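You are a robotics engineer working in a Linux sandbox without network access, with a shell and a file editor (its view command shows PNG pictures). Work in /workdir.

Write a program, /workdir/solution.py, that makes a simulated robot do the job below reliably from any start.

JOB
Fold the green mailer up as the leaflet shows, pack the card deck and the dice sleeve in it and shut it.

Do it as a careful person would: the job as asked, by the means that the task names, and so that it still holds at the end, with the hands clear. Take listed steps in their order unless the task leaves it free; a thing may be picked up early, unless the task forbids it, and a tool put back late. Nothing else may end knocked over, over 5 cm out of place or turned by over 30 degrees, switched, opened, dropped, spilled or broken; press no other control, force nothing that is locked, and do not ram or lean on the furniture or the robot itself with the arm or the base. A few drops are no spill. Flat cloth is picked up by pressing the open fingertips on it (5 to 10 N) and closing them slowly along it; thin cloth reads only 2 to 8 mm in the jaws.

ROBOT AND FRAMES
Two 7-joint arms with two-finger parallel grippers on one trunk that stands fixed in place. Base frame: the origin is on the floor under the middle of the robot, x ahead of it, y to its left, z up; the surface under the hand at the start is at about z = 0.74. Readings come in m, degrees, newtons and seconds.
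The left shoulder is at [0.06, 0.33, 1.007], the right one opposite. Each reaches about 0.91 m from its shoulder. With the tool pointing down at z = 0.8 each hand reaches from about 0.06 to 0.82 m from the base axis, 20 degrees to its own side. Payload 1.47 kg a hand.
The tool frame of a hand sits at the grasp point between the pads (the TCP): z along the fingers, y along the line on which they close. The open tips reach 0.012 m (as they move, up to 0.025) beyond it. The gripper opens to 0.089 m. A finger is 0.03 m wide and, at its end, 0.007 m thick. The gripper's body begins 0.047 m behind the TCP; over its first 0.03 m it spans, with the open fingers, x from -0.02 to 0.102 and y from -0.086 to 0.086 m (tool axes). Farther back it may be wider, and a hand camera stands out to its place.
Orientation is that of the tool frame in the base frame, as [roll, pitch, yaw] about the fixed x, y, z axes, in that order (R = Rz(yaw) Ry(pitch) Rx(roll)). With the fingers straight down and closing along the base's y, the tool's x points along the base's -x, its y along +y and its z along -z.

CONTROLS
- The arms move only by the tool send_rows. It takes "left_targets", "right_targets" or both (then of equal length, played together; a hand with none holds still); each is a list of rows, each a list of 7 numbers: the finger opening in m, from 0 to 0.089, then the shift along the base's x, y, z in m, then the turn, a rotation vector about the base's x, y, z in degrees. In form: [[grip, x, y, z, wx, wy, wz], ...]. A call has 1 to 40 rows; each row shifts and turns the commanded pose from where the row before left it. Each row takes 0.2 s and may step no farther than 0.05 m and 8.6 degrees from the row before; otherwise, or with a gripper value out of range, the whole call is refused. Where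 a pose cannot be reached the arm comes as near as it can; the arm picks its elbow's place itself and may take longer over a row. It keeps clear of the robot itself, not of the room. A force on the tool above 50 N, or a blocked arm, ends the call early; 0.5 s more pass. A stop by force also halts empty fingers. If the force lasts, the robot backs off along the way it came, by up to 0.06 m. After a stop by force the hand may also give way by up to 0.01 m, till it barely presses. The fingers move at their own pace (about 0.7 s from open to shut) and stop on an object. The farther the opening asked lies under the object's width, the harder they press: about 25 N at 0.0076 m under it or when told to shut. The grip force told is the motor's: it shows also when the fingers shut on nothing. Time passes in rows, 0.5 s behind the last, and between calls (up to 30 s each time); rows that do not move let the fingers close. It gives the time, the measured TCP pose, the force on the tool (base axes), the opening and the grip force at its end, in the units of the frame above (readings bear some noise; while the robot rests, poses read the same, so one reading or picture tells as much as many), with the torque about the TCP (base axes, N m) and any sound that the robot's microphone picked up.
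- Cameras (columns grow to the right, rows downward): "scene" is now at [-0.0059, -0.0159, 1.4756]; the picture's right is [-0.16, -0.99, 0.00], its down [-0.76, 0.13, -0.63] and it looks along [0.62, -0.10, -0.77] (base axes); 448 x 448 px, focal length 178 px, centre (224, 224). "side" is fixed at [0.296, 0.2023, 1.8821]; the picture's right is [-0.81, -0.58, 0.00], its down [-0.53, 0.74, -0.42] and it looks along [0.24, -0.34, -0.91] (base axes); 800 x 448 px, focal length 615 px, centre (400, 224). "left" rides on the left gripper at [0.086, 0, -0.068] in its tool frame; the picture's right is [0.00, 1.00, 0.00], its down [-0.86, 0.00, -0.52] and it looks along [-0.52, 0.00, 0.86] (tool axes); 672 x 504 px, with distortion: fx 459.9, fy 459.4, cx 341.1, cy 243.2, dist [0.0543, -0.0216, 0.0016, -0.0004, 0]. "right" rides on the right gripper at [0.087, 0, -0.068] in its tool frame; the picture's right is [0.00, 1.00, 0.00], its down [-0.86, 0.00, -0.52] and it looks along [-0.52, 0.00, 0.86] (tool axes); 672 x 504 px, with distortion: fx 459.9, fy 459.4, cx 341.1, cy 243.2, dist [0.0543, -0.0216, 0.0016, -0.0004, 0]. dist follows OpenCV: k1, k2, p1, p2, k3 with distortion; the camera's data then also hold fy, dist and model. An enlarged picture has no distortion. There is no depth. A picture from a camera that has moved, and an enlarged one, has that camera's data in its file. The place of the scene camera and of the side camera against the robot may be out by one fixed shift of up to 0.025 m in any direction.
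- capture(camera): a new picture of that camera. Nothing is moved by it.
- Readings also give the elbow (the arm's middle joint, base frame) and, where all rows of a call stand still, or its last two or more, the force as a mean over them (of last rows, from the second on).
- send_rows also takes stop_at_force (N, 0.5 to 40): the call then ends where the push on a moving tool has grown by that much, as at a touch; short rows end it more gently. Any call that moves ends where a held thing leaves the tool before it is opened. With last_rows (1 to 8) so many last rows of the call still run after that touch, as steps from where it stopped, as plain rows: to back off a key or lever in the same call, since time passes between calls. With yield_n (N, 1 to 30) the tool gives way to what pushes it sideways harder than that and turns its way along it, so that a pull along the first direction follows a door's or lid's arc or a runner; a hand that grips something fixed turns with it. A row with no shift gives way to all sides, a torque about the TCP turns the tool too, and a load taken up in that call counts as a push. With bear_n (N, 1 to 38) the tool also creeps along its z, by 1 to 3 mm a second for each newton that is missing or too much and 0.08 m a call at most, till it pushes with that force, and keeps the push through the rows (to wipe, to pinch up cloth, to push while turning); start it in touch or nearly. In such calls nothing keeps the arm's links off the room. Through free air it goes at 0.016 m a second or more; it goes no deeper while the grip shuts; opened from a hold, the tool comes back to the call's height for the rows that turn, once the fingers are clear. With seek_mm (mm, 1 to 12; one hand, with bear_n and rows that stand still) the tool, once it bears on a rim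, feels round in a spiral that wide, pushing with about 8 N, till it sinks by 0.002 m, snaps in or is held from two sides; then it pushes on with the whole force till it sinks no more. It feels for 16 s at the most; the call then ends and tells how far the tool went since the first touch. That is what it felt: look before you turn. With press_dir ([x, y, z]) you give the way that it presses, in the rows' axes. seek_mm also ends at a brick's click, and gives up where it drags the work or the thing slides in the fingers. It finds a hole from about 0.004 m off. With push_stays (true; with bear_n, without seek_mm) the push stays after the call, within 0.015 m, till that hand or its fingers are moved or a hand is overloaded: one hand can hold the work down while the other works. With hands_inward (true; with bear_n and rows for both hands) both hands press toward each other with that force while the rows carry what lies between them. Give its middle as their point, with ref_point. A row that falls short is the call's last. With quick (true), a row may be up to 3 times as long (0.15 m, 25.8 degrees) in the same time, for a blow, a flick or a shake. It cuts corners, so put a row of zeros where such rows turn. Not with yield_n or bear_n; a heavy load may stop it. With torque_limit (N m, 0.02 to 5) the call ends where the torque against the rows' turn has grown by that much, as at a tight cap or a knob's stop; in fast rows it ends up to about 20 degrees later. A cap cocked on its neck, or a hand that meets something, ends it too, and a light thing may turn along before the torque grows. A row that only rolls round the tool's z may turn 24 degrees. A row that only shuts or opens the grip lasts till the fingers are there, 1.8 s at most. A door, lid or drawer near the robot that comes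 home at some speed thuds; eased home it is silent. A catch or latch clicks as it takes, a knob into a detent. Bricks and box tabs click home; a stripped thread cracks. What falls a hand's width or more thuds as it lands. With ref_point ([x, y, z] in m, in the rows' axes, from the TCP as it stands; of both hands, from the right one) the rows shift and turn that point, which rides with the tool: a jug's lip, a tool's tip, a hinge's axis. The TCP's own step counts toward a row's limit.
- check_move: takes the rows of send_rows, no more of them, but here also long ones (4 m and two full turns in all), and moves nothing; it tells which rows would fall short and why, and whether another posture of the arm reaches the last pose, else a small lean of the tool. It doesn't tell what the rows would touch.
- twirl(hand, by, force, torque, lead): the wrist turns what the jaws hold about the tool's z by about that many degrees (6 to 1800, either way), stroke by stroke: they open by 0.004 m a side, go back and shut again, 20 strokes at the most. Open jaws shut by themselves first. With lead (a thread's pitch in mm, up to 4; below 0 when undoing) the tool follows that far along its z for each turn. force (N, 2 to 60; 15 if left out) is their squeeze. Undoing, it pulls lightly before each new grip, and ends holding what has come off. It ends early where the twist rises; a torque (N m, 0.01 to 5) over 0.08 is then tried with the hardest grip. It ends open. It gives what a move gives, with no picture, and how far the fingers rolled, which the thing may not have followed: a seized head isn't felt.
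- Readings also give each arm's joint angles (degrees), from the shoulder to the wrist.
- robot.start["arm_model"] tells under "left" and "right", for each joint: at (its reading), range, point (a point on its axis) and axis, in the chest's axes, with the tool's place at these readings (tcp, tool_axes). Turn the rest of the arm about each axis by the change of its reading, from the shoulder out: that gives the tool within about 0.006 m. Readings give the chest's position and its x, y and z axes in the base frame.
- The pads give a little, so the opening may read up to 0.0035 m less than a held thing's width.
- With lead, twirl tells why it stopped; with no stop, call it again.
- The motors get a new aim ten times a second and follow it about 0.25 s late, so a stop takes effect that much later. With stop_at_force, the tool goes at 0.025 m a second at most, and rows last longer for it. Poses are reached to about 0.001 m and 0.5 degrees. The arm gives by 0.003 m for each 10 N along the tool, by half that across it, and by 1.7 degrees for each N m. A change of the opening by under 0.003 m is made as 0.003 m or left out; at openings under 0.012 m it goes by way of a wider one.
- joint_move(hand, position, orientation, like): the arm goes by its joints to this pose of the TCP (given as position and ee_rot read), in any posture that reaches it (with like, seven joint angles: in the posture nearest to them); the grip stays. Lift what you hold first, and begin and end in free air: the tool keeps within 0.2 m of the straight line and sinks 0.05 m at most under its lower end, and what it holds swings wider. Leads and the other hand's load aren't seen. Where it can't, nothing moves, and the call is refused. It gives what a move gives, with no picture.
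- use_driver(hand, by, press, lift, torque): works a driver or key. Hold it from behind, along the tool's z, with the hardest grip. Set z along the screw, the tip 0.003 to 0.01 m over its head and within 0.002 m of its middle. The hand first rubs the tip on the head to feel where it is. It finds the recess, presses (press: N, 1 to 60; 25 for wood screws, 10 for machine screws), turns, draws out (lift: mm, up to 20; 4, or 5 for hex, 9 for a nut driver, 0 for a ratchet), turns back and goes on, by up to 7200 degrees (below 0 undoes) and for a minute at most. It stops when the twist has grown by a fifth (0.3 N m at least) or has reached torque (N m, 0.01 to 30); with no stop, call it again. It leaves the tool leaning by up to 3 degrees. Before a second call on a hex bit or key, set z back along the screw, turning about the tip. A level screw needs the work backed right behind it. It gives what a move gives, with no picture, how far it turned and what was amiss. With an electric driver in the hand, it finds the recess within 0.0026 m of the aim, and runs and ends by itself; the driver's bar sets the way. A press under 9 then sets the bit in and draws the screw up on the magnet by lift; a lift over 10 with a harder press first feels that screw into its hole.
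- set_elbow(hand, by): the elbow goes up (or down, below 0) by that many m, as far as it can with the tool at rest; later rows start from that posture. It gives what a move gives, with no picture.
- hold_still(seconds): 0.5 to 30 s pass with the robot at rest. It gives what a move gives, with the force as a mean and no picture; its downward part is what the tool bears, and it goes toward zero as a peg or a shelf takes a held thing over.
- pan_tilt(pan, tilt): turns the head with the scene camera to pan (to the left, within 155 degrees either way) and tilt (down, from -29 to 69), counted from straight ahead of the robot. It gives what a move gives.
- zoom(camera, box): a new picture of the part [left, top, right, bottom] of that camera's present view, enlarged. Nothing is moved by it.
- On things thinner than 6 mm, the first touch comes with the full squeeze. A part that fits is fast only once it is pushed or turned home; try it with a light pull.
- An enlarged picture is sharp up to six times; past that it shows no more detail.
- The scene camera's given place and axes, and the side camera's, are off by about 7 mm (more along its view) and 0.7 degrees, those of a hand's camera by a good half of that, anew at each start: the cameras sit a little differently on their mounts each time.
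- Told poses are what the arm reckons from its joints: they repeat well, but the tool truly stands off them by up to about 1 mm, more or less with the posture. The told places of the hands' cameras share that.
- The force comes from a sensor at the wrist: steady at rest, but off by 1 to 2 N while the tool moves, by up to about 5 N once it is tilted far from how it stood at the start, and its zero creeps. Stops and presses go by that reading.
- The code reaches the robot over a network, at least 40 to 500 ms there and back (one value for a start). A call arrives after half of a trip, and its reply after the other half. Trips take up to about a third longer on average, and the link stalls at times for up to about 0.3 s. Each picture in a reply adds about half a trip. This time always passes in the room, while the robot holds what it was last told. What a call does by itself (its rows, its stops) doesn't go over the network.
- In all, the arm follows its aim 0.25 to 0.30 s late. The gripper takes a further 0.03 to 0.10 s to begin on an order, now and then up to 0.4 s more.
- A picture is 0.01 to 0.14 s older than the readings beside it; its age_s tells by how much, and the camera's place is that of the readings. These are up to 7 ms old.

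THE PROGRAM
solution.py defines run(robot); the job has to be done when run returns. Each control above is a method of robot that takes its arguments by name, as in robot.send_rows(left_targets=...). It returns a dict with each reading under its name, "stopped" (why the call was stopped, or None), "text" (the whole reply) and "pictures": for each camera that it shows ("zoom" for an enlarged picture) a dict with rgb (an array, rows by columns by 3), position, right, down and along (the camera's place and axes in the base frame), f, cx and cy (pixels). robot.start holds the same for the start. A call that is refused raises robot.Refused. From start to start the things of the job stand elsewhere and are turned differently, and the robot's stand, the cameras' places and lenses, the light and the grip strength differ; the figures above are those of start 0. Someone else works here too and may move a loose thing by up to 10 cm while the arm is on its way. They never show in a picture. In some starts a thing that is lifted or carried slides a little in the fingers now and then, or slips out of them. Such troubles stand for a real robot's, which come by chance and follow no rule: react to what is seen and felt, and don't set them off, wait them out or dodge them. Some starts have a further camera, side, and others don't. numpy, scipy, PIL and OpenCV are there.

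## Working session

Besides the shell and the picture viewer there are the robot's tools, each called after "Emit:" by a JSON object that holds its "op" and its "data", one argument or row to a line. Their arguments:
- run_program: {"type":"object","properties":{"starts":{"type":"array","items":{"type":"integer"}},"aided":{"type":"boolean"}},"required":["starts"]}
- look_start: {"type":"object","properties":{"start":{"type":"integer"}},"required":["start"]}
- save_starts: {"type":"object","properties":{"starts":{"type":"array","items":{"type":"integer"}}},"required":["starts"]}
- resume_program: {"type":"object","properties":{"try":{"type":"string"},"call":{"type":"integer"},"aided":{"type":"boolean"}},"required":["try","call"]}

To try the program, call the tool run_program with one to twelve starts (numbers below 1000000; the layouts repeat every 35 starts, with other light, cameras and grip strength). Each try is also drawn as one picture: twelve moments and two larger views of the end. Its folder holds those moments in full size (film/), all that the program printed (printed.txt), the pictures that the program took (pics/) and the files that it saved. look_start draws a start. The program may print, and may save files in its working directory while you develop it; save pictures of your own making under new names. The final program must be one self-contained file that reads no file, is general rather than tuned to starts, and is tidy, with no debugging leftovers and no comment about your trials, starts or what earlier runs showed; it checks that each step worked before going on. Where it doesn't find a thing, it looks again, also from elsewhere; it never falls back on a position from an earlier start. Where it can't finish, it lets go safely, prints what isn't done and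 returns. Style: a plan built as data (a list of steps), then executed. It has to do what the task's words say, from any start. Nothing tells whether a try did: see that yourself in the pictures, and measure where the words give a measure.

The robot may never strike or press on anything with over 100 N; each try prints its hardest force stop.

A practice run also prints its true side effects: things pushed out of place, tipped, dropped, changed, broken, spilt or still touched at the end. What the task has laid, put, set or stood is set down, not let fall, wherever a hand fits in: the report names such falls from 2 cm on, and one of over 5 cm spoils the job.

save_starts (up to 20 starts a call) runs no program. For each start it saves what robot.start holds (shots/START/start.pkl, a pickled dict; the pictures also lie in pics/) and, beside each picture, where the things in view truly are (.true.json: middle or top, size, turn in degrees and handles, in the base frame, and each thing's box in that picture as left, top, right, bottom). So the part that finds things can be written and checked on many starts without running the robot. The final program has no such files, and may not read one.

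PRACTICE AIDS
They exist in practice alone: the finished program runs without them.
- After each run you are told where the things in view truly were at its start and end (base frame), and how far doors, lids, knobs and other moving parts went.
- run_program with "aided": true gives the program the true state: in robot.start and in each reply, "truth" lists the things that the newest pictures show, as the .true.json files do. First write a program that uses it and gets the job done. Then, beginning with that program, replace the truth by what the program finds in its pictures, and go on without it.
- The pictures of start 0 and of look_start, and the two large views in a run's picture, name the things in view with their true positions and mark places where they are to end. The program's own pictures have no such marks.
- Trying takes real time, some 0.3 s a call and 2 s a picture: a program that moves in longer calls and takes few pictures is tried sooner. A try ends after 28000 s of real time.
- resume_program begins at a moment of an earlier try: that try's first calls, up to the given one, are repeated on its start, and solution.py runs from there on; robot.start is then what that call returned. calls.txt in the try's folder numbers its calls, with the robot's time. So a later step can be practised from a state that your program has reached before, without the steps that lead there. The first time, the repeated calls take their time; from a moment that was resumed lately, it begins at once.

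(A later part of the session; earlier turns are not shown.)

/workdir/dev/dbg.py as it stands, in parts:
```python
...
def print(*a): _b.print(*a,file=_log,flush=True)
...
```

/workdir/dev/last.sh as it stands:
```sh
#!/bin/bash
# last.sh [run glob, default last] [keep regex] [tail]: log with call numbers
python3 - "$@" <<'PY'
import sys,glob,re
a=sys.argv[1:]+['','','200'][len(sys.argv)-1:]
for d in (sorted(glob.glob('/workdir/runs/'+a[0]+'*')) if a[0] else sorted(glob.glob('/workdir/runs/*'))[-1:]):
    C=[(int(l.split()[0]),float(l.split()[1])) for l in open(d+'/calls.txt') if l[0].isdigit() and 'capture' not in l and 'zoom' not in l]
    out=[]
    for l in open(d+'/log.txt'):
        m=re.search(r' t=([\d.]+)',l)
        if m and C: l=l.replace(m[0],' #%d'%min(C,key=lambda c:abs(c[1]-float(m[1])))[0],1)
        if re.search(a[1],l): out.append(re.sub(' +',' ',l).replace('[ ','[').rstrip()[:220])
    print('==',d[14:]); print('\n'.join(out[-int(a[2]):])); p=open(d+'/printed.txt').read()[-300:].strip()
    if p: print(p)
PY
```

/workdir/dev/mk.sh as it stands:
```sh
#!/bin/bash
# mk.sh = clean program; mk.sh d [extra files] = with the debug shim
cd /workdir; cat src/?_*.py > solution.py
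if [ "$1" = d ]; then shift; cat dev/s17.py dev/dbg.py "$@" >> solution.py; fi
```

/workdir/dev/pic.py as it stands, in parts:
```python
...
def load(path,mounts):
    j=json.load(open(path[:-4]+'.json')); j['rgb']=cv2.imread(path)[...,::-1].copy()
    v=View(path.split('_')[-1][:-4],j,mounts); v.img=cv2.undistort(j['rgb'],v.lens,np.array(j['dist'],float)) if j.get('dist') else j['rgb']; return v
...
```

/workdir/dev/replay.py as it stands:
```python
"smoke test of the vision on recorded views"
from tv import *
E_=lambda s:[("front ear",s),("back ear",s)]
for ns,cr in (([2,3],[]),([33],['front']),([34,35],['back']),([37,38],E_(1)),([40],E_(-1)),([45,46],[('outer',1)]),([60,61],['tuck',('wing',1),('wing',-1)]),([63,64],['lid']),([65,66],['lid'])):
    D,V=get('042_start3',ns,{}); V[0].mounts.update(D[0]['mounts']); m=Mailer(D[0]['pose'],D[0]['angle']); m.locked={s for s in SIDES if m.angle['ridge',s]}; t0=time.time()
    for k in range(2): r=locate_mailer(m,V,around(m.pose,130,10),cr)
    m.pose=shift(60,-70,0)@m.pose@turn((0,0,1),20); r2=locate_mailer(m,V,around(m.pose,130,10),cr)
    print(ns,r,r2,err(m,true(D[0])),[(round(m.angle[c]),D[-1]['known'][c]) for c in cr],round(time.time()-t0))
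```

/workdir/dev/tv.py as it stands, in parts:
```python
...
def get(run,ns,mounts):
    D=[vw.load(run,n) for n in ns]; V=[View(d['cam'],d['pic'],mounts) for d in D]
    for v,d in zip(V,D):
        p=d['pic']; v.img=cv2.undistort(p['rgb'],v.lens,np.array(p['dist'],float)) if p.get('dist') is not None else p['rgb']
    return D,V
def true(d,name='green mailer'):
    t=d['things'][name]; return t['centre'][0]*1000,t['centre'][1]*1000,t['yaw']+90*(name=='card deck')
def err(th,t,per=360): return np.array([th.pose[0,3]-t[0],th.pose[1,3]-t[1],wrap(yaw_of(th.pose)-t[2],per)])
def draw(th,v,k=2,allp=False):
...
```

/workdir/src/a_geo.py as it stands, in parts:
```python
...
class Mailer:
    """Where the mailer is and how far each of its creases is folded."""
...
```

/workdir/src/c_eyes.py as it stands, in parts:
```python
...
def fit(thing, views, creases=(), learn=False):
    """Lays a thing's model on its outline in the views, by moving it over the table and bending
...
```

```bash
cd /workdir; dev/last.sh 072 'STEP|look|!!|Could|raise_back|hold_side|stand_clear|agree' 50 | cut -c1-190
```

```text
== 072_start209
relieve<stand_clear:777 #345 |r e=0,0,0 F=1,0,-1 g=24.0 dbox=-1,1,0,3 fr=86 ba=77 iR=33
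stand_clear:780 #348 |r e=-33,54,-28 F=1,0,-1 g=24.0 dbox=-1,1,0,3 fr=86 ba=77 iR=33 !! row 1 (row 1: the arm is stretched; short by 0.022 m and 0.0 degrees)
relieve<stand_clear:777 #349 |l e=0,0,0 F=0,0,0 g=31.7 dbox=-1,1,0,3 fr=86 ba=77 iR=33
stand_clear:780 #350 |l e=-1,0,0 F=0,0,0 g=31.7 dbox=-1,1,0,3 iR=33 oR=52 fr=86 ba=77
 look v2 q=0.84 err=-0.6,-0.4,-0.4 fr=88/86 ba=78/77 oR=52/52
STEP 9 roll_side call=360
carry:881<put_at<roll_side:1106 #372 |r e=0,0,18 F=0,-1,1 g=2.0 dbox=0,-1,-6,-1 feR=96 iR=33 oR=51 rR=39 ba=75 !! stopped in row 6 (right hand): the force on the tool changed by as much as w
 look roll_side:1106 v5 q=0.98 err=0.3,0.6,0.6 fr=88/88 ba=75/75
swing:403<raise_back<hold_side<roll_side:1107 #383 |r e=0,0,0 F=1,0,-1 g=23.5 dbox=-0,-1,0,-1 iR=33 rR=39 oR=51 feR=96 ba=75
raise_back:871<hold_side<roll_side:1107 #385 |r e=-1,0,0 F=1,0,-2 g=23.5 dbox=-0,-1,0,-1 iR=33 rR=39 oR=51 feR=96 ba=75
pinch:684<raise_back<hold_side<roll_side:1107 #386 |r e=-1,0,0 F=1,0,-1 g=15.6 dbox=-0,-1,0,-1 iR=33 rR=39 oR=51 feR=96 ba=75
pinch:684<raise_back<hold_side<roll_side:1107 #387 |r e=-1,0,0 F=1,0,-1 g=7.3 dbox=-0,-1,0,-1 iR=33 rR=39 oR=51 feR=96 ba=75
pinch:685<raise_back<hold_side<roll_side:1107 #388 |r e=-1,0,0 F=1,-1,-1 g=2.0 dbox=-0,-1,0,-1 iR=33 rR=39 oR=51 feR=96 ba=74
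glide:708<raise_back<hold_side<roll_side:1107 #389 |r e=-1,0,0 F=1,0,-1 g=2.0 dbox=-0,-1,0,-1 iR=33 rR=39 oR=51 feR=96
 look roll_side:1107 v7 q=0.93 err=-0.2,0.8,-0.2 fr=88/88 ba=92/89
swing:403<hold_side<roll_side:1107 #393 |l e=1,0,1 F=0,0,0 g=32.3 dbox=0,-1,0,0 iR=33 rR=39 oR=51 feR=96
hold_side<roll_side:1107 #394 |l e=0,0,0 F=0,0,0 g=32.3 dbox=0,-1,0,0 iR=33 rR=39 oR=51
hold_side<roll_side:1107 #395 |l e=0,0,0 F=0,0,0 g=32.3 dbox=0,-1,0,0 iR=33 rR=39
pinch:684<hold_side<roll_side:1107 #396 |l e=0,0,0 F=0,0,0 g=16.5 dbox=0,-1,0,0 iR=33 rR=39
pinch:684<hold_side<roll_side:1107 #397 |l e=0,0,0 F=0,0,0 g=8.8 dbox=0,-1,0,0 iR=33 rR=39
pinch:685<hold_side<roll_side:1107 #398 |l e=0,0,0 F=0,0,0 g=2.0 dbox=0,-1,0,0 iR=33 rR=39
let_go:692<hold_side<roll_side:1107 #399 |r e=-1,0,0 F=1,0,-1 g=27.9 dbox=0,-1,0,0 iR=33 rR=39
let_go:694<hold_side<roll_side:1107 #400 |r e=0,0,0 F=0,0,-1 g=27.9 dbox=0,0,0,0 iR=33 rR=39
 look roll_side:1108 v8 q=0.97 err=-2.3,-1.7,0.4 fr=90/88 ba=88/89
seat_tabs<roll_side:1122 #421 |r e=2,1,15 F=-15,-1,34 g=6.8 dbox=3,1,0,1 !! heard: click, click
 look v10 q=0.94 err=-0.5,-1.0,0.2 fr=88/88 ba=90/89 oR=90/90
STEP 10 roll_side call=436
carry:881<put_at<roll_side:1106 #448 |l e=1,0,18 F=0,0,0 g=2.0 dbox=1,1,-6,0 !! stopped in row 5 (left hand): the force on the tool changed by as much as was asked; the commanded pose now li
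 look roll_side:1106 v13 q=0.89 err=-0.0,0.0,0.5 fr=88/88 ba=90/89
swing:403<hold_side<roll_side:1107 #460 |r e=0,0,0 F=0,0,0 g=31.9 dbox=0,-0,0,-1
hold_side<roll_side:1107 #462 |r e=0,0,0 F=0,0,0 g=31.9 dbox=0,-0,0,-1
hold_side<roll_side:1107 #463 |r e=0,0,-1 F=0,0,0 g=31.9 dbox=0,-0,0,-1
pinch:684<hold_side<roll_side:1107 #464 |r e=0,0,-1 F=0,0,0 g=22.0 dbox=0,-0,0,-1
pinch:684<hold_side<roll_side:1107 #465 |r e=0,0,-1 F=0,0,0 g=14.1 dbox=0,-0,0,-1
pinch:685<hold_side<roll_side:1107 #466 |r e=0,0,-1 F=0,0,0 g=6.4 dbox=0,-1,0,-1
 look roll_side:1108 v15 q=0.89 err=-0.2,1.4,0.2 fr=90/88 ba=90/89
seat_tabs<roll_side:1122 #490 |l e=1,-1,6 F=-2,-1,8 g=6.8 dbox=0,-1,0,-0 !! heard: click, click
 look v17 q=0.91 err=0.2,-0.2,0.3 fr=89/89 ba=90/89 oL=90/90
```

```bash
cd /workdir && echo "_END=11" > /tmp/end11.py && dev/mk.sh d /tmp/end11.py && dev/py dev/replay.py | tail -3
```

```text
(no output)
```

Emit:
{"op": "run_program", "data": {
  "starts": [209,205,16,11,12,30],
  "aided": true
}}

```text
start 209: the program ran to its end; ended at 851 s after 392 calls; force stops 0; side effects: none; picture: runs/073_start209/film.png
truly, at the start (base frame, m): green mailer middle [0.464, -0.162, 0.741], turned -106.0 degrees; card deck middle [0.508, 0.196, 0.749], turned -178.0 degrees; green mailer inside top [0.468, -0.163, 0.742], turned -106.0 degrees; dice sleeve middle [0.627, -0.363, 0.752], turned -30.0 degrees; green mailer right inner wall middle [0.411, -0.343, 0.741], turned to 0.0 degrees (shut 90.0, open 0.0); green mailer right wall top middle [0.42, -0.311, 0.741], turned to 0.0 degrees (shut 90.0, open 0.0); green mailer right outer wall middle [0.43, -0.279, 0.741], turned to -0.0 degrees (shut 90.0, open 0.0); green mailer right back ear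 middle [0.512, -0.293, 0.741], turned to 0.0 degrees (shut 90.0, open 0.0); green mailer right front ear middle [0.353, -0.246, 0.741], turned to -0.0 degrees (shut 90.0, open 0.0); green mailer right lid wing middle [0.596, -0.311, 0.741], turned to -0.0 degrees (shut 90.0, open 0.0); green mailer back wall middle [0.545, -0.186, 0.741], turned to -0.0 degrees (shut 90.0, open 0.0); green mailer front wall middle [0.383, -0.138, 0.741], turned to 0.0 degrees (shut 90.0, open 0.0); green mailer left front ear middle [0.416, -0.031, 0.741], turned to -0.0 degrees (shut 90.0, open 0.0); green mailer left inner wall middle [0.516, 0.019, 0.741], turned to -0.0 degrees (shut 90.0, open 0.0); green mailer left wall top middle [0.507, -0.013, 0.741], turned to -0.0 degrees (shut 90.0, open 0.0); green mailer left outer wall middle [0.498, -0.045, 0.741], turned to -0.0 degrees (shut 90.0, open 0.0)
truly, at the end (base frame, m): green mailer middle [0.511, 0.07, 0.741], turned -112.0 degrees; card deck middle [0.47, 0.411, 0.749], turned -178.0 degrees; green mailer inside top [0.515, 0.068, 0.742], turned -112.0 degrees; dice sleeve middle [0.462, -0.448, 0.751], turned -31.0 degrees; green mailer right lid wing middle [0.521, -0.048, 0.856], turned to 0.0 degrees (shut 90.0, open 0.0); green mailer tuck flap middle [0.561, 0.049, 0.936], turned to -0.0 degrees (shut 90.0, open 0.0); green mailer left lid wing middle [0.6, 0.148, 0.856], turned to 1.3 degrees (shut 90.0, open 0.0); green mailer left wall top middle [0.544, 0.152, 0.803], turned to 88.6 degrees (shut 90.0, open 0.0); green mailer right wall top middle [0.477, -0.012, 0.803], turned to 91.1 degrees (shut 90.0, open 0.0); green mailer lid middle [0.561, 0.049, 0.855], turned to -0.3 degrees (shut 90.0, open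 0.0); green mailer left front ear middle [0.516, 0.163, 0.771], turned to 89.5 degrees (shut 90.0, open 0.0); green mailer right back ear middle [0.505, -0.024, 0.77], turned to 89.5 degrees (shut 90.0, open 0.0); green mailer right outer wall middle [0.477, -0.015, 0.772], turned to 89.6 degrees (shut 90.0, open 0.0); green mailer left outer wall middle [0.545, 0.154, 0.772], turned to 89.6 degrees (shut 90.0, open 0.0); green mailer left inner wall middle [0.544, 0.15, 0.773], turned to 91.7 degrees (shut 90.0, open 0.0); green mailer right inner wall middle [0.478, -0.01, 0.772], turned to 89.3 degrees (shut 90.0, open 0.0)
truly, parts that move: green mailer right inner wall turns from 90 (shut) to 0 (open) degrees: 0 at the start, 0 to 103.6 on the way, 89.3 at the end; green mailer right wall top turns from 90 (shut) to 0 (open) degrees: 0 at the start, 0 to 103.2 on the way, 91.1 at the end; green mailer right outer wall turns from 90 (shut) to 0 (open) degrees: -0 at the start, -0 to 90.5 on the way, 89.6 at the end; green mailer right back ear turns from 90 (shut) to 0 (open) degrees: 0 at the start, -34.3 to 156 on the way, 89.5 at the end; green mailer right front ear turns from 90 (shut) to 0 (open) degrees: -0 at the start, -10.2 to 165.7 on the way, 89.5 at the end; green mailer right lid wing turns from 90 (shut) to 0 (open) degrees: -0 at the start, -0 to -0 on the way, 0 at the end; green mailer back wall turns from 90 (shut) to 0 (open) degrees: -0 at the start, -0.7 to 145.7 on the way, 89.9 at the end; green mailer front wall turns from 90 (shut) to 0 (open) degrees: 0 at the start, 0 to 145.8 on the way, 89.1 at the end

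start 205: the program ran to its end; ended at 824 s after 384 calls; force stops 0; side effects: none; picture: runs/073_start205/film.png
truly, at the start (base frame, m): green mailer middle [0.419, -0.191, 0.741], turned -106.0 degrees; card deck middle [0.479, 0.141, 0.749], turned -82.0 degrees; green mailer inside top [0.423, -0.192, 0.742], turned -106.0 degrees; dice sleeve middle [0.427, -0.475, 0.751], turned 43.0 degrees; green mailer left inner wall middle [0.472, -0.01, 0.741], turned to 0.0 degrees (shut 90.0, open 0.0); green mailer left front ear middle [0.371, -0.06, 0.741], turned to -0.0 degrees (shut 90.0, open 0.0); green mailer right inner wall middle [0.366, -0.371, 0.741], turned to 0.0 degrees (shut 90.0, open 0.0); green mailer left wall top middle [0.463, -0.042, 0.741], turned to 0.0 degrees (shut 90.0, open 0.0); green mailer right back ear middle [0.467, -0.322, 0.741], turned to 0.0 degrees (shut 90.0, open 0.0); green mailer left outer wall middle [0.453, -0.074, 0.741], turned to -0.0 degrees (shut 90.0, open 0.0); green mailer right lid wing middle [0.551, -0.34, 0.741], turned to 0.0 degrees (shut 90.0, open 0.0); green mailer right wall top middle [0.375, -0.34, 0.741], turned to 0.0 degrees (shut 90.0, open 0.0); green mailer right outer wall middle [0.385, -0.308, 0.741], turned to -0.0 degrees (shut 90.0, open 0.0); green mailer left back ear middle [0.53, -0.107, 0.741], turned to 0.0 degrees (shut 90.0, open 0.0); green mailer front wall middle [0.338, -0.167, 0.741], turned to 0.0 degrees (shut 90.0, open 0.0); green mailer right front ear middle [0.308, -0.275, 0.741], turned to -0.0 degrees (shut 90.0, open 0.0)
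truly, at the end (base frame, m): green mailer middle [0.51, 0.071, 0.741], turned -112.0 degrees; card deck middle [0.477, 0.411, 0.749], turned -82.0 degrees; green mailer inside top [0.513, 0.069, 0.742], turned -112.0 degrees; dice sleeve middle [0.427, -0.475, 0.751], turned 43.0 degrees; green mailer right lid wing middle [0.521, -0.048, 0.856], turned to 0.1 degrees (shut 90.0, open 0.0); green mailer tuck flap middle [0.561, 0.05, 0.936], turned to -0.0 degrees (shut 90.0, open 0.0); green mailer left lid wing middle [0.599, 0.149, 0.856], turned to 1.0 degrees (shut 90.0, open 0.0); green mailer left wall top middle [0.543, 0.153, 0.803], turned to 88.1 degrees (shut 90.0, open 0.0); green mailer right wall top middle [0.477, -0.012, 0.803], turned to 88.6 degrees (shut 90.0, open 0.0); leaflet middle [0.806, -0.258, 0.873], turned -104.0 degrees; green mailer lid middle [0.56, 0.05, 0.855], turned to -0.3 degrees (shut 90.0, open 0.0); green mailer left front ear middle [0.514, 0.164, 0.771], turned to 89.5 degrees (shut 90.0, open 0.0); green mailer right back ear middle [0.505, -0.023, 0.77], turned to 89.5 degrees (shut 90.0, open 0.0); green mailer left outer wall middle [0.543, 0.155, 0.772], turned to 89.6 degrees (shut 90.0, open 0.0); green mailer right outer wall middle [0.476, -0.014, 0.772], turned to 89.6 degrees (shut 90.0, open 0.0); green mailer left inner wall middle [0.542, 0.151, 0.773], turned to 92.3 degrees (shut 90.0, open 0.0)
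truly, parts that move: green mailer left inner wall turns from 90 (shut) to 0 (open) degrees: 0 at the start, 0 to 94.1 on the way, 92.3 at the end; green mailer left front ear turns from 90 (shut) to 0 (open) degrees: -0 at the start, -10.1 to 166.9 on the way, 89.5 at the end; green mailer right inner wall turns from 90 (shut) to 0 (open) degrees: 0 at the start, 0 to 102.7 on the way, 91.8 at the end; green mailer left wall top turns from 90 (shut) to 0 (open) degrees: 0 at the start, 0 to 103.1 on the way, 88.1 at the end; green mailer right back ear turns from 90 (shut) to 0 (open) degrees: 0 at the start, -34.9 to 156 on the way, 89.5 at the end; green mailer left outer wall turns from 90 (shut) to 0 (open) degrees: -0 at the start, -0 to 90.4 on the way, 89.6 at the end; green mailer right lid wing turns from 90 (shut) to 0 (open) degrees: 0 at the start, 0 to 0.1 on the way, 0.1 at the end; green mailer right wall top turns from 90 (shut) to 0 (open) degrees: 0 at the start, 0 to 103.2 on the way, 88.6 at the end

start 16: the program ran to its end; ended at 877 s after 387 calls; force stops 0; side effects: none; picture: runs/073_start16/film.png
truly, at the start (base frame, m): green mailer middle [0.539, -0.043, 0.741], turned -111.0 degrees; card deck middle [0.637, 0.353, 0.749], turned 168.0 degrees; green mailer inside top [0.543, -0.045, 0.742], turned -111.0 degrees; dice sleeve middle [0.576, -0.44, 0.751], turned 151.0 degrees; green mailer left inner wall middle [0.608, 0.132, 0.741], turned to 0.0 degrees (shut 90.0, open 0.0); green mailer left wall top middle [0.596, 0.101, 0.741], turned to 0.0 degrees (shut 90.0, open 0.0); green mailer right inner wall middle [0.47, -0.219, 0.741], turned to 0.0 degrees (shut 90.0, open 0.0); green mailer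 right back ear middle [0.575, -0.178, 0.741], turned to 0.0 degrees (shut 90.0, open 0.0); green mailer right wall top middle [0.482, -0.188, 0.741], turned to 0.0 degrees (shut 90.0, open 0.0); green mailer left outer wall middle [0.584, 0.07, 0.741], turned to -0.0 degrees (shut 90.0, open 0.0); green mailer right lid wing middle [0.657, -0.204, 0.741], turned to 0.0 degrees (shut 90.0, open 0.0); green mailer right outer wall middle [0.494, -0.157, 0.741], turned to -0.0 degrees (shut 90.0, open 0.0); green mailer left front ear middle [0.503, 0.091, 0.741], turned to -0.0 degrees (shut 90.0, open 0.0); green mailer left back ear middle [0.657, 0.03, 0.741], turned to 0.0 degrees (shut 90.0, open 0.0); green mailer right front ear middle [0.421, -0.117, 0.741], turned to -0.0 degrees (shut 90.0, open 0.0); green mailer back wall middle [0.618, -0.074, 0.741], turned to -0.0 degrees (shut 90.0, open 0.0)
truly, at the end (base frame, m): green mailer middle [0.51, 0.07, 0.741], turned -113.0 degrees; card deck middle [0.532, 0.405, 0.749], turned 168.0 degrees; green mailer inside top [0.514, 0.068, 0.742], turned -113.0 degrees; dice sleeve middle [0.576, -0.44, 0.751], turned 151.0 degrees; green mailer right lid wing middle [0.519, -0.048, 0.856], turned to 1.1 degrees (shut 90.0, open 0.0); green mailer tuck flap middle [0.561, 0.049, 0.936], turned to -0.0 degrees (shut 90.0, open 0.0); green mailer left lid wing middle [0.6, 0.147, 0.856], turned to 1.0 degrees (shut 90.0, open 0.0); green mailer right wall top middle [0.476, -0.012, 0.803], turned to 89.4 degrees (shut 90.0, open 0.0); green mailer left wall top middle [0.544, 0.152, 0.803], turned to 89.9 degrees (shut 90.0, open 0.0); green mailer lid middle [0.56, 0.049, 0.855], turned to -0.3 degrees (shut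 90.0, open 0.0); green mailer right back ear middle [0.504, -0.023, 0.77], turned to 89.5 degrees (shut 90.0, open 0.0); green mailer left front ear middle [0.516, 0.163, 0.771], turned to 89.5 degrees (shut 90.0, open 0.0); green mailer right outer wall middle [0.475, -0.014, 0.772], turned to 89.6 degrees (shut 90.0, open 0.0); green mailer left outer wall middle [0.545, 0.154, 0.772], turned to 89.6 degrees (shut 90.0, open 0.0); green mailer right inner wall middle [0.477, -0.01, 0.773], turned to 91.0 degrees (shut 90.0, open 0.0); green mailer left inner wall middle [0.543, 0.15, 0.773], turned to 90.5 degrees (shut 90.0, open 0.0)
truly, parts that move: green mailer left inner wall turns from 90 (shut) to 0 (open) degrees: 0 at the start, 0 to 106 on the way, 90.5 at the end; green mailer left wall top turns from 90 (shut) to 0 (open) degrees: 0 at the start, 0 to 103.6 on the way, 89.9 at the end; green mailer right inner wall turns from 90 (shut) to 0 (open) degrees: 0 at the start, 0 to 104.7 on the way, 91 at the end; green mailer right back ear turns from 90 (shut) to 0 (open) degrees: 0 at the start, -34.9 to 156.4 on the way, 89.5 at the end; green mailer right wall top turns from 90 (shut) to 0 (open) degrees: 0 at the start, 0 to 103.2 on the way, 89.4 at the end; green mailer left outer wall turns from 90 (shut) to 0 (open) degrees: -0 at the start, -0 to 90.4 on the way, 89.6 at the end; green mailer right lid wing turns from 90 (shut) to 0 (open) degrees: 0 at the start, 0 to 1.2 on the way, 1.1 at the end; green mailer right outer wall turns from 90 (shut) to 0 (open) degrees: -0 at the start, -0 to 90.5 on the way, 89.6 at the end

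start 11: the program ran to its end; ended at 791 s after 414 calls; force stops 0; side effects: none; picture: runs/073_start11/film.png
truly, at the start (base frame, m): green mailer middle [0.416, -0.086, 0.741], turned -73.0 degrees; card deck middle [0.527, 0.232, 0.749], turned -32.0 degrees; green mailer inside top [0.42, -0.085, 0.742], turned -73.0 degrees; dice sleeve middle [0.403, -0.35, 0.751], turned 155.0 degrees; green mailer right inner wall middle [0.472, -0.266, 0.741], turned to 0.0 degrees (shut 90.0, open 0.0); green mailer right wall top middle [0.462, -0.234, 0.741], turned to 0.0 degrees (shut 90.0, open 0.0); green mailer right outer wall middle [0.452, -0.202, 0.741], turned to -0.0 degrees (shut 90.0, open 0.0); green mailer right front ear middle [0.37, -0.217, 0.741], turned to -0.0 degrees (shut 90.0, open 0.0); green mailer right back ear middle [0.528, -0.168, 0.741], turned to 0.0 degrees (shut 90.0, open 0.0); green mailer left wall top middle [0.37, 0.063, 0.741], turned to 0.0 degrees (shut 90.0, open 0.0); green mailer left outer wall middle [0.38, 0.031, 0.741], turned to -0.0 degrees (shut 90.0, open 0.0); green mailer left inner wall middle [0.361, 0.094, 0.741], turned to 0.0 degrees (shut 90.0, open 0.0); green mailer left back ear middle [0.462, 0.046, 0.741], turned to 0.0 degrees (shut 90.0, open 0.0); green mailer front wall middle [0.336, -0.111, 0.741], turned to 0.0 degrees (shut 90.0, open 0.0); green mailer left front ear middle [0.304, -0.003, 0.741], turned to -0.0 degrees (shut 90.0, open 0.0); green mailer right lid wing middle [0.609, -0.137, 0.741], turned to 0.0 degrees (shut 90.0, open 0.0)
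truly, at the end (base frame, m): green mailer middle [0.511, 0.07, 0.741], turned -113.0 degrees; card deck middle [0.471, 0.412, 0.749], turned -32.0 degrees; green mailer inside top [0.514, 0.069, 0.742], turned -113.0 degrees; dice sleeve middle [0.454, -0.403, 0.751], turned 155.0 degrees; green mailer right lid wing middle [0.52, -0.048, 0.856], turned to 0.1 degrees (shut 90.0, open 0.0); green mailer tuck flap middle [0.561, 0.049, 0.936], turned to -0.0 degrees (shut 90.0, open 0.0); green mailer left lid wing middle [0.601, 0.147, 0.856], turned to 1.1 degrees (shut 90.0, open 0.0); green mailer right wall top middle [0.477, -0.011, 0.803], turned to 91.1 degrees (shut 90.0, open 0.0); green mailer left wall top middle [0.545, 0.152, 0.803], turned to 88.1 degrees (shut 90.0, open 0.0); green mailer lid middle [0.561, 0.05, 0.855], turned to -0.3 degrees (shut 90.0, open 0.0); green mailer right back ear middle [0.504, -0.023, 0.77], turned to 89.5 degrees (shut 90.0, open 0.0); green mailer left front ear middle [0.517, 0.164, 0.771], turned to 89.5 degrees (shut 90.0, open 0.0); green mailer right outer wall middle [0.476, -0.014, 0.772], turned to 89.6 degrees (shut 90.0, open 0.0); green mailer left outer wall middle [0.546, 0.154, 0.772], turned to 89.6 degrees (shut 90.0, open 0.0); green mailer right inner wall middle [0.477, -0.009, 0.772], turned to 89.4 degrees (shut 90.0, open 0.0); green mailer left inner wall middle [0.544, 0.15, 0.773], turned to 92.3 degrees (shut 90.0, open 0.0)
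truly, parts that move: green mailer right inner wall turns from 90 (shut) to 0 (open) degrees: 0 at the start, 0 to 105.7 on the way, 89.4 at the end; green mailer right wall top turns from 90 (shut) to 0 (open) degrees: 0 at the start, 0 to 103.5 on the way, 91.1 at the end; green mailer right outer wall turns from 90 (shut) to 0 (open) degrees: -0 at the start, -0 to 90.4 on the way, 89.6 at the end; green mailer right front ear turns from 90 (shut) to 0 (open) degrees: -0 at the start, -9.7 to 165.7 on the way, 89.5 at the end; green mailer right back ear turns from 90 (shut) to 0 (open) degrees: 0 at the start, -35.1 to 155.6 on the way, 89.5 at the end; green mailer left wall top turns from 90 (shut) to 0 (open) degrees: 0 at the start, 0 to 103.6 on the way, 88.1 at the end; green mailer left outer wall turns from 90 (shut) to 0 (open) degrees: -0 at the start, -0 to 90.4 on the way, 89.6 at the end; green mailer left inner wall turns from 90 (shut) to 0 (open) degrees: 0 at the start, 0 to 106.8 on the way, 92.3 at the end

start 12: the program ran to its end; ended at 742 s after 384 calls; force stops 0; side effects: none; picture: runs/073_start12/film.png
truly, at the start (base frame, m): green mailer middle [0.583, -0.095, 0.741], turned -51.0 degrees; card deck middle [0.514, 0.188, 0.749], turned -112.0 degrees; green mailer inside top [0.586, -0.093, 0.742], turned -51.0 degrees; dice sleeve middle [0.513, -0.497, 0.751], turned 154.0 degrees; green mailer left inner wall middle [0.466, 0.052, 0.741], turned to 0.0 degrees (shut 90.0, open 0.0); green mailer left wall top middle [0.486, 0.026, 0.741], turned to 0.0 degrees (shut 90.0, open 0.0); green mailer left outer wall middle [0.507, 0.0, 0.741], turned to -0.0 degrees (shut 90.0, open 0.0); green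 mailer left back ear middle [0.578, 0.044, 0.741], turned to 0.0 degrees (shut 90.0, open 0.0); green mailer left front ear middle [0.449, -0.059, 0.741], turned to -0.0 degrees (shut 90.0, open 0.0); green mailer left lid wing middle [0.649, 0.093, 0.741], turned to 0.0 degrees (shut 90.0, open 0.0); green mailer back wall middle [0.649, -0.042, 0.741], turned to -0.0 degrees (shut 90.0, open 0.0); green mailer front wall middle [0.518, -0.148, 0.741], turned to 0.0 degrees (shut 90.0, open 0.0); green mailer right front ear middle [0.588, -0.234, 0.741], turned to -0.0 degrees (shut 90.0, open 0.0); green mailer lid middle [0.714, 0.01, 0.741], turned to -0.0 degrees (shut 90.0, open 0.0); green mailer right outer wall middle [0.659, -0.19, 0.741], turned to -0.0 degrees (shut 90.0, open 0.0); green mailer tuck flap middle [0.777, 0.06, 0.741], turned to -0.0 degrees (shut 90.0, open 0.0)
truly, at the end (base frame, m): green mailer middle [0.51, 0.07, 0.741], turned -111.0 degrees; card deck middle [0.484, 0.407, 0.749], turned -112.0 degrees; green mailer inside top [0.513, 0.069, 0.742], turned -111.0 degrees; dice sleeve middle [0.513, -0.497, 0.751], turned 154.0 degrees; green mailer right lid wing middle [0.521, -0.048, 0.856], turned to 0.1 degrees (shut 90.0, open 0.0); green mailer left lid wing middle [0.598, 0.149, 0.856], turned to 0.8 degrees (shut 90.0, open 0.0); green mailer tuck flap middle [0.56, 0.051, 0.936], turned to -0.0 degrees (shut 90.0, open 0.0); green mailer right wall top middle [0.477, -0.012, 0.803], turned to 89.4 degrees (shut 90.0, open 0.0); green mailer left wall top middle [0.542, 0.153, 0.803], turned to 91.5 degrees (shut 90.0, open 0.0); green mailer lid middle [0.56, 0.051, 0.855], turned to -0.3 degrees (shut 90.0, open 0.0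); green mailer left front ear middle [0.514, 0.164, 0.771], turned to 89.5 degrees (shut 90.0, open 0.0); green mailer right back ear middle [0.505, -0.023, 0.77], turned to 89.5 degrees (shut 90.0, open 0.0); green mailer left outer wall middle [0.543, 0.155, 0.772], turned to 89.6 degrees (shut 90.0, open 0.0); green mailer right outer wall middle [0.476, -0.014, 0.772], turned to 89.6 degrees (shut 90.0, open 0.0); green mailer right inner wall middle [0.478, -0.01, 0.773], turned to 91.0 degrees (shut 90.0, open 0.0); green mailer left inner wall middle [0.541, 0.151, 0.772], turned to 88.9 degrees (shut 90.0, open 0.0)
truly, parts that move: green mailer left inner wall turns from 90 (shut) to 0 (open) degrees: 0 at the start, 0 to 106.1 on the way, 88.9 at the end; green mailer left wall top turns from 90 (shut) to 0 (open) degrees: 0 at the start, 0 to 103.6 on the way, 91.5 at the end; green mailer left outer wall turns from 90 (shut) to 0 (open) degrees: -0 at the start, -0 to 90.4 on the way, 89.6 at the end; green mailer left back ear turns from 90 (shut) to 0 (open) degrees: 0 at the start, -1.2 to 155.1 on the way, 89.5 at the end; green mailer left front ear turns from 90 (shut) to 0 (open) degrees: -0 at the start, -9.9 to 166.6 on the way, 89.5 at the end; green mailer left lid wing turns from 90 (shut) to 0 (open) degrees: 0 at the start, 0 to 0.9 on the way, 0.8 at the end; green mailer back wall turns from 90 (shut) to 0 (open) degrees: -0 at the start, -0.7 to 145.2 on the way, 90.1 at the end; green mailer front wall turns from 90 (shut) to 0 (open) degrees: 0 at the start, 0 to 145.8 on the way, 89.2 at the end

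start 30: the program ran to its end; ended at 763 s after 383 calls; force stops 0; side effects: none; picture: runs/073_start30/film.png
truly, at the start (base frame, m): green mailer middle [0.419, -0.191, 0.741], turned -106.0 degrees; card deck middle [0.479, 0.141, 0.749], turned -82.0 degrees; green mailer inside top [0.423, -0.192, 0.742], turned -106.0 degrees; dice sleeve middle [0.427, -0.475, 0.751], turned 43.0 degrees; green mailer right back ear middle [0.467, -0.322, 0.741], turned to 0.0 degrees (shut 90.0, open 0.0); green mailer right inner wall middle [0.366, -0.371, 0.741], turned to 0.0 degrees (shut 90.0, open 0.0); green mailer right wall top middle [0.375, -0.34, 0.741], turned to 0.0 degrees (shut 90.0, open 0.0); green mailer right outer wall middle [0.385, -0.308, 0.741], turned to -0.0 degrees (shut 90.0, open 0.0); green mailer right lid wing middle [0.551, -0.34, 0.741], turned to 0.0 degrees (shut 90.0, open 0.0); green mailer back wall middle [0.5, -0.215, 0.741], turned to -0.0 degrees (shut 90.0, open 0.0); green mailer right front ear middle [0.308, -0.275, 0.741], turned to -0.0 degrees (shut 90.0, open 0.0); green mailer left wall top middle [0.463, -0.042, 0.741], turned to 0.0 degrees (shut 90.0, open 0.0); green mailer left inner wall middle [0.472, -0.01, 0.741], turned to 0.0 degrees (shut 90.0, open 0.0); green mailer left outer wall middle [0.453, -0.074, 0.741], turned to -0.0 degrees (shut 90.0, open 0.0); green mailer lid middle [0.58, -0.238, 0.741], turned to -0.0 degrees (shut 90.0, open 0.0); green mailer left front ear middle [0.371, -0.06, 0.741], turned to -0.0 degrees (shut 90.0, open 0.0)
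truly, at the end (base frame, m): green mailer middle [0.511, 0.07, 0.741], turned -112.0 degrees; card deck middle [0.474, 0.411, 0.749], turned -82.0 degrees; green mailer inside top [0.514, 0.069, 0.742], turned -112.0 degrees; dice sleeve middle [0.427, -0.475, 0.751], turned 43.0 degrees; green mailer right lid wing middle [0.521, -0.048, 0.856], turned to 0.1 degrees (shut 90.0, open 0.0); green mailer left lid wing middle [0.599, 0.149, 0.856], turned to 0.8 degrees (shut 90.0, open 0.0); green mailer tuck flap middle [0.56, 0.05, 0.936], turned to 0.0 degrees (shut 90.0, open 0.0); green mailer left wall top middle [0.544, 0.152, 0.803], turned to 88.7 degrees (shut 90.0, open 0.0); green mailer right wall top middle [0.478, -0.012, 0.803], turned to 89.5 degrees (shut 90.0, open 0.0); leaflet middle [0.806, -0.258, 0.873], turned -104.0 degrees; green mailer left front ear middle [0.515, 0.164, 0.771], turned to 89.5 degrees (shut 90.0, open 0.0); green mailer lid middle [0.56, 0.05, 0.855], turned to -0.4 degrees (shut 90.0, open 0.0); green mailer right back ear middle [0.506, -0.023, 0.77], turned to 89.5 degrees (shut 90.0, open 0.0); green mailer left outer wall middle [0.545, 0.155, 0.772], turned to 89.6 degrees (shut 90.0, open 0.0); green mailer right outer wall middle [0.477, -0.015, 0.772], turned to 89.6 degrees (shut 90.0, open 0.0); green mailer left inner wall middle [0.543, 0.15, 0.773], turned to 91.7 degrees (shut 90.0, open 0.0)
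truly, parts that move: green mailer right back ear turns from 90 (shut) to 0 (open) degrees: 0 at the start, -34.6 to 156.5 on the way, 89.5 at the end; green mailer right inner wall turns from 90 (shut) to 0 (open) degrees: 0 at the start, 0 to 95.3 on the way, 90.9 at the end; green mailer right wall top turns from 90 (shut) to 0 (open) degrees: 0 at the start, 0 to 102.8 on the way, 89.5 at the end; green mailer right outer wall turns from 90 (shut) to 0 (open) degrees: -0 at the start, -0.1 to 90.5 on the way, 89.6 at the end; green mailer right lid wing turns from 90 (shut) to 0 (open) degrees: 0 at the start, 0 to 0.1 on the way, 0.1 at the end; green mailer back wall turns from 90 (shut) to 0 (open) degrees: -0 at the start, -0.6 to 145.2 on the way, 90.3 at the end; green mailer right front ear turns from 90 (shut) to 0 (open) degrees: -0 at the start, -9.3 to 165.4 on the way, 89.5 at the end; green mailer left wall top turns from 90 (shut) to 0 (open) degrees: 0 at the start, 0 to 103.7 on the way, 88.7 at the end
```

```bash
cd /workdir; dev/last.sh 073 'Could|margin|agree|look roll_side:110[78]' 12 | cut -c1-150; dev/last.sh 073 'let_go:694<hold_side|glide:708<curl_flap' 3 | cut -c1-150
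```

```text
== 073_start11
 look roll_side:1107 v51 q=0.96 err=0.9,-0.6,-0.1 fr=88/87 ba=90/90
 look roll_side:1108 v52 q=0.76 err=0.9,0.5,-0.9 fr=90/87 ba=91/90
 look roll_side:1108 v59 q=0.93 err=0.4,0.4,-0.3 fr=90/88 ba=91/90
== 073_start12
 look roll_side:1107 v40 q=0.95 err=-0.8,-0.3,0.0 fr=88/87 ba=90/90
 look roll_side:1108 v41 q=0.83 err=-1.3,0.1,0.5 fr=90/87 ba=91/90
 agree confirm:766<hold_front<put_at<roll_side:1106 v44 0.81
 look roll_side:1108 v48 q=0.93 err=-0.5,0.2,0.5 fr=90/88 ba=91/90
== 073_start16
 look roll_side:1107 v41 q=0.96 err=0.3,0.5,0.1 fr=88/87 ba=91/90
 look roll_side:1108 v42 q=0.85 err=-0.1,-0.3,-0.2 fr=90/87 ba=91/90
 look roll_side:1108 v49 q=0.99 err=-0.4,1.1,-0.8 fr=90/88 ba=90/90
== 073_start205
 look roll_side:1107 v43 q=0.98 err=0.3,-0.6,0.6 fr=88/87 ba=90/90
 look roll_side:1108 v44 q=0.88 err=0.8,0.5,-0.3 fr=90/87 ba=91/90
 agree confirm:766<hold_front<put_at<roll_side:1106 v47 0.83
 look roll_side:1108 v51 q=0.84 err=0.3,-0.9,0.2 fr=90/88 ba=91/90
== 073_start209
 look roll_side:1107 v40 q=0.95 err=0.1,1.4,-0.3 fr=88/87 ba=87/90 li=5/-0
 look roll_side:1108 v41 q=0.77 err=0.5,-1.4,0.1 fr=90/87 ba=91/90
 agree confirm:766<hold_front<put_at<roll_side:1106 v44 0.83
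 look roll_side:1108 v48 q=0.90 err=-0.1,1.1,0.3 fr=90/88 ba=91/90
== 073_start30
 look roll_side:1107 v41 q=0.96 err=1.2,0.4,0.7 fr=88/87 ba=91/90
 look roll_side:1108 v42 q=0.72 err=0.3,0.6,-0.1 fr=90/87 ba=91/90
 agree confirm:766<hold_front<put_at<roll_side:1106 v45 0.75
 look roll_side:1108 v49 q=0.83 err=0.4,0.5,0.4 fr=90/88 ba=91/90
== 073_start11
glide:708<curl_flap<gather_flap<roll_side:1121 #307 |l e=0,0,0 F=0,-1,0 g=2.0 dbox=-1,-0,1,1 iR=7 rR=8 oR=17 fr=87
glide:708<curl_flap<gather_flap<roll_side:1121 #375 |r e=0,0,0 F=0,0,0 g=6.5 dbox=-0,-2,1,0
glide:708<curl_flap<gather_flap<roll_side:1121 #378 |r e=0,0,0 F=-1,0,0 g=6.5 dbox=-0,-1,1,0 iL=7 rL=8 oL=16
== 073_start12
glide:708<curl_flap<gather_flap<roll_side:1121 #275 |l e=0,1,0 F=0,0,0 g=1.9 dbox=1,1,1,-0 iR=8 rR=8 oR=16 fr=87
glide:708<curl_flap<gather_flap<roll_side:1121 #343 |r e=0,1,0 F=0,0,0 g=6.5 dbox=1,1,-0,-1
glide:708<curl_flap<gather_flap<roll_side:1121 #346 |r e=0,0,-1 F=0,0,1 g=6.5 dbox=0,-0,1,-1 iL=7 rL=8 oL=16
== 073_start16
glide:708<curl_flap<gather_flap<roll_side:1121 #278 |l e=0,1,0 F=0,0,1 g=2.0 dbox=0,0,1,0 iR=7 rR=8 oR=17 fr=87
glide:708<curl_flap<gather_flap<roll_side:1121 #347 |r e=1,0,0 F=0,0,2 g=6.4 dbox=1,-1,-0,-0
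glide:708<curl_flap<gather_flap<roll_side:1121 #350 |r e=0,-1,0 F=0,-1,1 g=6.4 dbox=-1,-2,1,-0 iL=7 rL=8 oL=16
== 073_start205
glide:708<curl_flap<gather_flap<roll_side:1121 #280 |l e=0,0,0 F=1,0,0 g=1.9 dbox=0,-1,1,0 iR=7 rR=8 oR=17 fr=87
glide:708<curl_flap<gather_flap<roll_side:1121 #346 |r e=0,0,0 F=0,0,0 g=6.5 dbox=0,1,-0,-0
glide:708<curl_flap<gather_flap<roll_side:1121 #349 |r e=0,-1,0 F=0,-1,0 g=6.5 dbox=-0,-0,1,-0 iL=7 rL=8 oL=16
== 073_start209
glide:708<curl_flap<gather_flap<roll_side:1121 #286 |l e=0,0,0 F=-1,0,0 g=2.0 dbox=0,1,1,-0 iR=7 rR=8 oR=16 fr=87
glide:708<curl_flap<gather_flap<roll_side:1121 #354 |r e=0,0,-1 F=0,0,0 g=6.4 dbox=0,-1,-0,-0
glide:708<curl_flap<gather_flap<roll_side:1121 #357 |r e=0,0,0 F=0,-1,0 g=6.4 dbox=1,-2,1,-0 iL=7 rL=8 oL=16
== 073_start30
glide:708<curl_flap<gather_flap<roll_side:1121 #278 |l e=0,0,0 F=0,0,0 g=2.0 dbox=1,0,1,-1 iR=7 rR=8 oR=17 fr=87
glide:708<curl_flap<gather_flap<roll_side:1121 #344 |r e=0,0,0 F=0,0,0 g=6.4 dbox=-0,0,1,-0
glide:708<curl_flap<gather_flap<roll_side:1121 #347 |r e=1,0,0 F=0,0,0 g=6.4 dbox=-0,-1,1,-0 iL=7 rL=8 oL=16
```

```bash
cd /workdir && dev/last.sh 067 'look roll_side' 9 | grep -E '==|fr=90' | cut -c1-120; cat dev/tv.py | head -40
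```

```text
== 067_start30
 look roll_side:1104 v41 q=0.76 err=0.8,0.7,0.5 fr=90/87 ba=91/90
 look roll_side:1104 v48 q=0.84 err=0.5,0.6,0.5 fr=90/88 ba=91/90
== 067_start32
 look roll_side:1104 v45 q=0.88 err=-0.1,-0.3,-0.1 fr=90/87 ba=91/90
 look roll_side:1104 v52 q=0.93 err=-0.3,-0.3,0.0 fr=90/88 ba=91/90
== 067_start34
 look roll_side:1104 v42 q=0.84 err=0.5,1.3,0.1 fr=90/87 ba=91/90
 look roll_side:1104 v49 q=0.78 err=1.6,-0.6,0.4 fr=90/88 ba=91/90
== 067_start4
 look roll_side:1104 v41 q=0.83 err=0.8,-0.4,0.1 fr=90/87 ba=91/90
 look roll_side:1104 v48 q=0.86 err=1.2,0.4,0.4 fr=90/88 ba=91/90
== 067_start67
 look roll_side:1104 v45 q=0.86 err=-0.6,-0.7,-0.2 fr=90/87 ba=91/90
 look roll_side:1104 v52 q=0.93 err=-0.3,0.6,-0.2 fr=90/88 ba=91/90
== 067_start9
 look roll_side:1104 v43 q=0.82 err=0.2,-1.1,0.3 fr=90/87 ba=91/90
 look roll_side:1104 v50 q=0.93 err=0.7,-1.8,0.3 fr=90/88 ba=91/90
"test helpers for the vision"
import sys,glob,pickle,time,cv2,numpy as np,vw
from solution import *
import solution as S
np.set_printoptions(precision=2,suppress=True,linewidth=200)
TR={'front wall':'front','back wall':'back','lid':'lid','tuck flap':'tuck'}
for x in SIDES: TR.update({NAME[x]+' '+k:(v,x) for k,v in{'front ear':'front ear','back ear':'back ear','outer wall':'outer','wall top':'ridge','inner wall':'inner','lid wing':'wing'}.items()})
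def get(run,ns,mounts):
    D=[vw.load(run,n) for n in ns]; V=[View(d['cam'],d['pic'],mounts) for d in D]
    for v,d in zip(V,D):
        p=d['pic']; v.img=cv2.undistort(p['rgb'],v.lens,np.array(p['dist'],float)) if p.get('dist') is not None else p['rgb']
    return D,V
def true(d,name='green mailer'):
    t=d['things'][name]; return t['centre'][0]*1000,t['centre'][1]*1000,t['yaw']+90*(name=='card deck')
def err(th,t,per=360): return np.array([th.pose[0,3]-t[0],th.pose[1,3]-t[1],wrap(yaw_of(th.pose)-t[2],per)])
def draw(th,v,k=2,allp=False):
    im=cv2.resize((255*(v.img/255)**.8).astype(np.uint8),None,fx=k,fy=k,interpolation=cv2.INTER_CUBIC); px,n=rims(th,v); f,nn,pl,_=match_outline(th,v,4)
    P=lambda p:tuple(np.int32(np.clip((p+.5)*k-.5,-9999,9999)*16))
    if allp:
        for p in px: cv2.circle(im,P(p),12,(0,200,255),-1,cv2.LINE_AA,4)
    e=pl-np.sum(px[f]*nn,1)
    for p,a,d in zip(px[f],nn,e): cv2.circle(im,P(p),14,(255,255,0),-1,cv2.LINE_AA,4); cv2.line(im,P(p),P(p+a*d*8),(255,0,0),1,cv2.LINE_AA,4)
    return im
```

```bash
cd /workdir && cat > /tmp/q.py <<'EOF'
from tv import *
ims=[]
for run,n in(('073_start30',42),('073_start11',52)):
    d=vw.load(run,n); D,V=get(run,[n],d['mounts']); m=Mailer(d['pose'],d['angle'])
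    print({k:round(float(v)) for k,v in m.angle.items() if abs(v)>2},{k:round(v) for k,v in d['known'].items() if abs(v)>2})
    print(fit(m,V,['back','lid']),err(m,true(d)))
    ims.append(draw(m,V[0],1,True))
cv2.imwrite('/tmp/s.png',np.hstack(ims)[...,::-1])
EOF
dev/mk.sh; dev/py /tmp/q.py
```

```text
{'front': 90, 'back': 91, ('front ear', -1): 90, ('back ear', -1): 90, ('front ear', 1): 90, ('back ear', 1): 94} {('back ear', 1): 93, 'back': 90, ('front ear', 1): 91, ('front ear', -1): 90, 'front': 87, ('back ear', -1): 90}
0.7231404958677686 [ 0.26  0.62 -0.13]
{'front': 90, 'back': 90, ('front ear', -1): 90, ('back ear', -1): 90, ('front ear', 1): 90, ('back ear', 1): 92} {('front ear', 1): 90, ('back ear', 1): 92, 'front': 87, 'back': 90, ('back ear', -1): 90, ('front ear', -1): 90}
0.7609561752988048 [ 0.95  0.5  -0.89]
```

View /tmp/s.png

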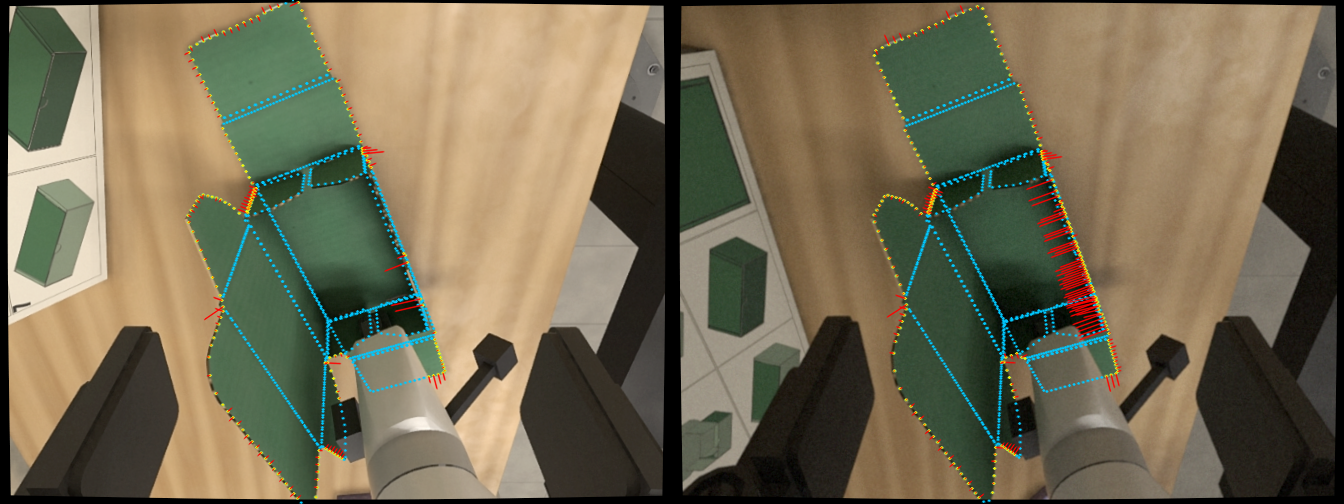

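```bash
cd /workdir && cat > /tmp/q.py <<'EOF'
from tv import *
import re
for d_ in sorted(glob.glob('runs/073_*'))+sorted(glob.glob('runs/067_*')):
    run=d_[5:]; o=run+' '
    for n in re.findall(r'look roll_side\S* v(\d+) .* fr=90/',open(d_+'/log.txt').read()):
        n=int(n); d=vw.load(run,n); D,V=get(run,[n],d['mounts'])
        for fr in(90,88,87):
            m=Mailer(d['pose'],{**d['angle'],'front':fr}); q=fit(m,V,['back','lid']); o+=f' {fr}:{q:.2f}/{np.linalg.norm(err(m,true(d))[:2]):.1f}'
        o+='  |'
    print(o)
EOF
dev/py /tmp/q.py
```

```text
073_start11  90:0.76/1.1 88:0.75/1.1 87:0.74/1.1  | 90:0.93/0.5 88:0.93/0.6 87:0.92/0.6  |
073_start12  90:0.83/1.3 88:0.82/1.3 87:0.81/1.3  | 90:0.93/0.5 88:0.93/0.5 87:0.93/0.5  |
073_start16  90:0.85/0.3 88:0.82/0.2 87:0.80/2.4  | 90:0.99/1.2 88:0.99/1.2 87:0.98/1.2  |
073_start205  90:0.88/0.9 88:0.87/0.9 87:0.86/0.9  | 90:0.84/1.0 88:0.85/1.2 87:0.84/1.1  |
073_start209  90:0.77/1.5 88:0.75/1.4 87:0.73/1.5  | 90:0.90/1.1 88:0.90/1.1 87:0.89/1.1  |
073_start30  90:0.72/0.7 88:0.72/0.7 87:0.70/0.7  | 90:0.83/0.7 88:0.83/0.7 87:0.84/0.6  |
067_start30  90:0.76/1.0 88:0.75/1.0 87:0.74/1.0  | 90:0.84/0.8 88:0.84/0.8 87:0.85/0.8  |
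067_start32  90:0.88/0.3 88:0.87/0.3 87:0.87/0.3  | 90:0.93/0.5 88:0.93/0.4 87:0.94/0.5  |
067_start34  90:0.84/1.4 88:0.85/1.4 87:0.83/1.4  | 90:0.78/1.7 88:0.80/1.8 87:0.79/1.8  |
067_start4  90:0.83/0.9 88:0.82/0.9 87:0.82/0.9  | 90:0.86/1.3 88:0.85/1.4 87:0.84/1.3  |
067_start67  90:0.86/0.9 88:0.86/0.9 87:0.85/0.9  | 90:0.93/0.7 88:0.93/0.6 87:0.94/0.6  |
067_start9  90:0.82/1.1 88:0.80/1.1 87:0.80/1.1  | 90:0.93/1.9 88:0.94/1.9 87:0.93/1.9  |
```

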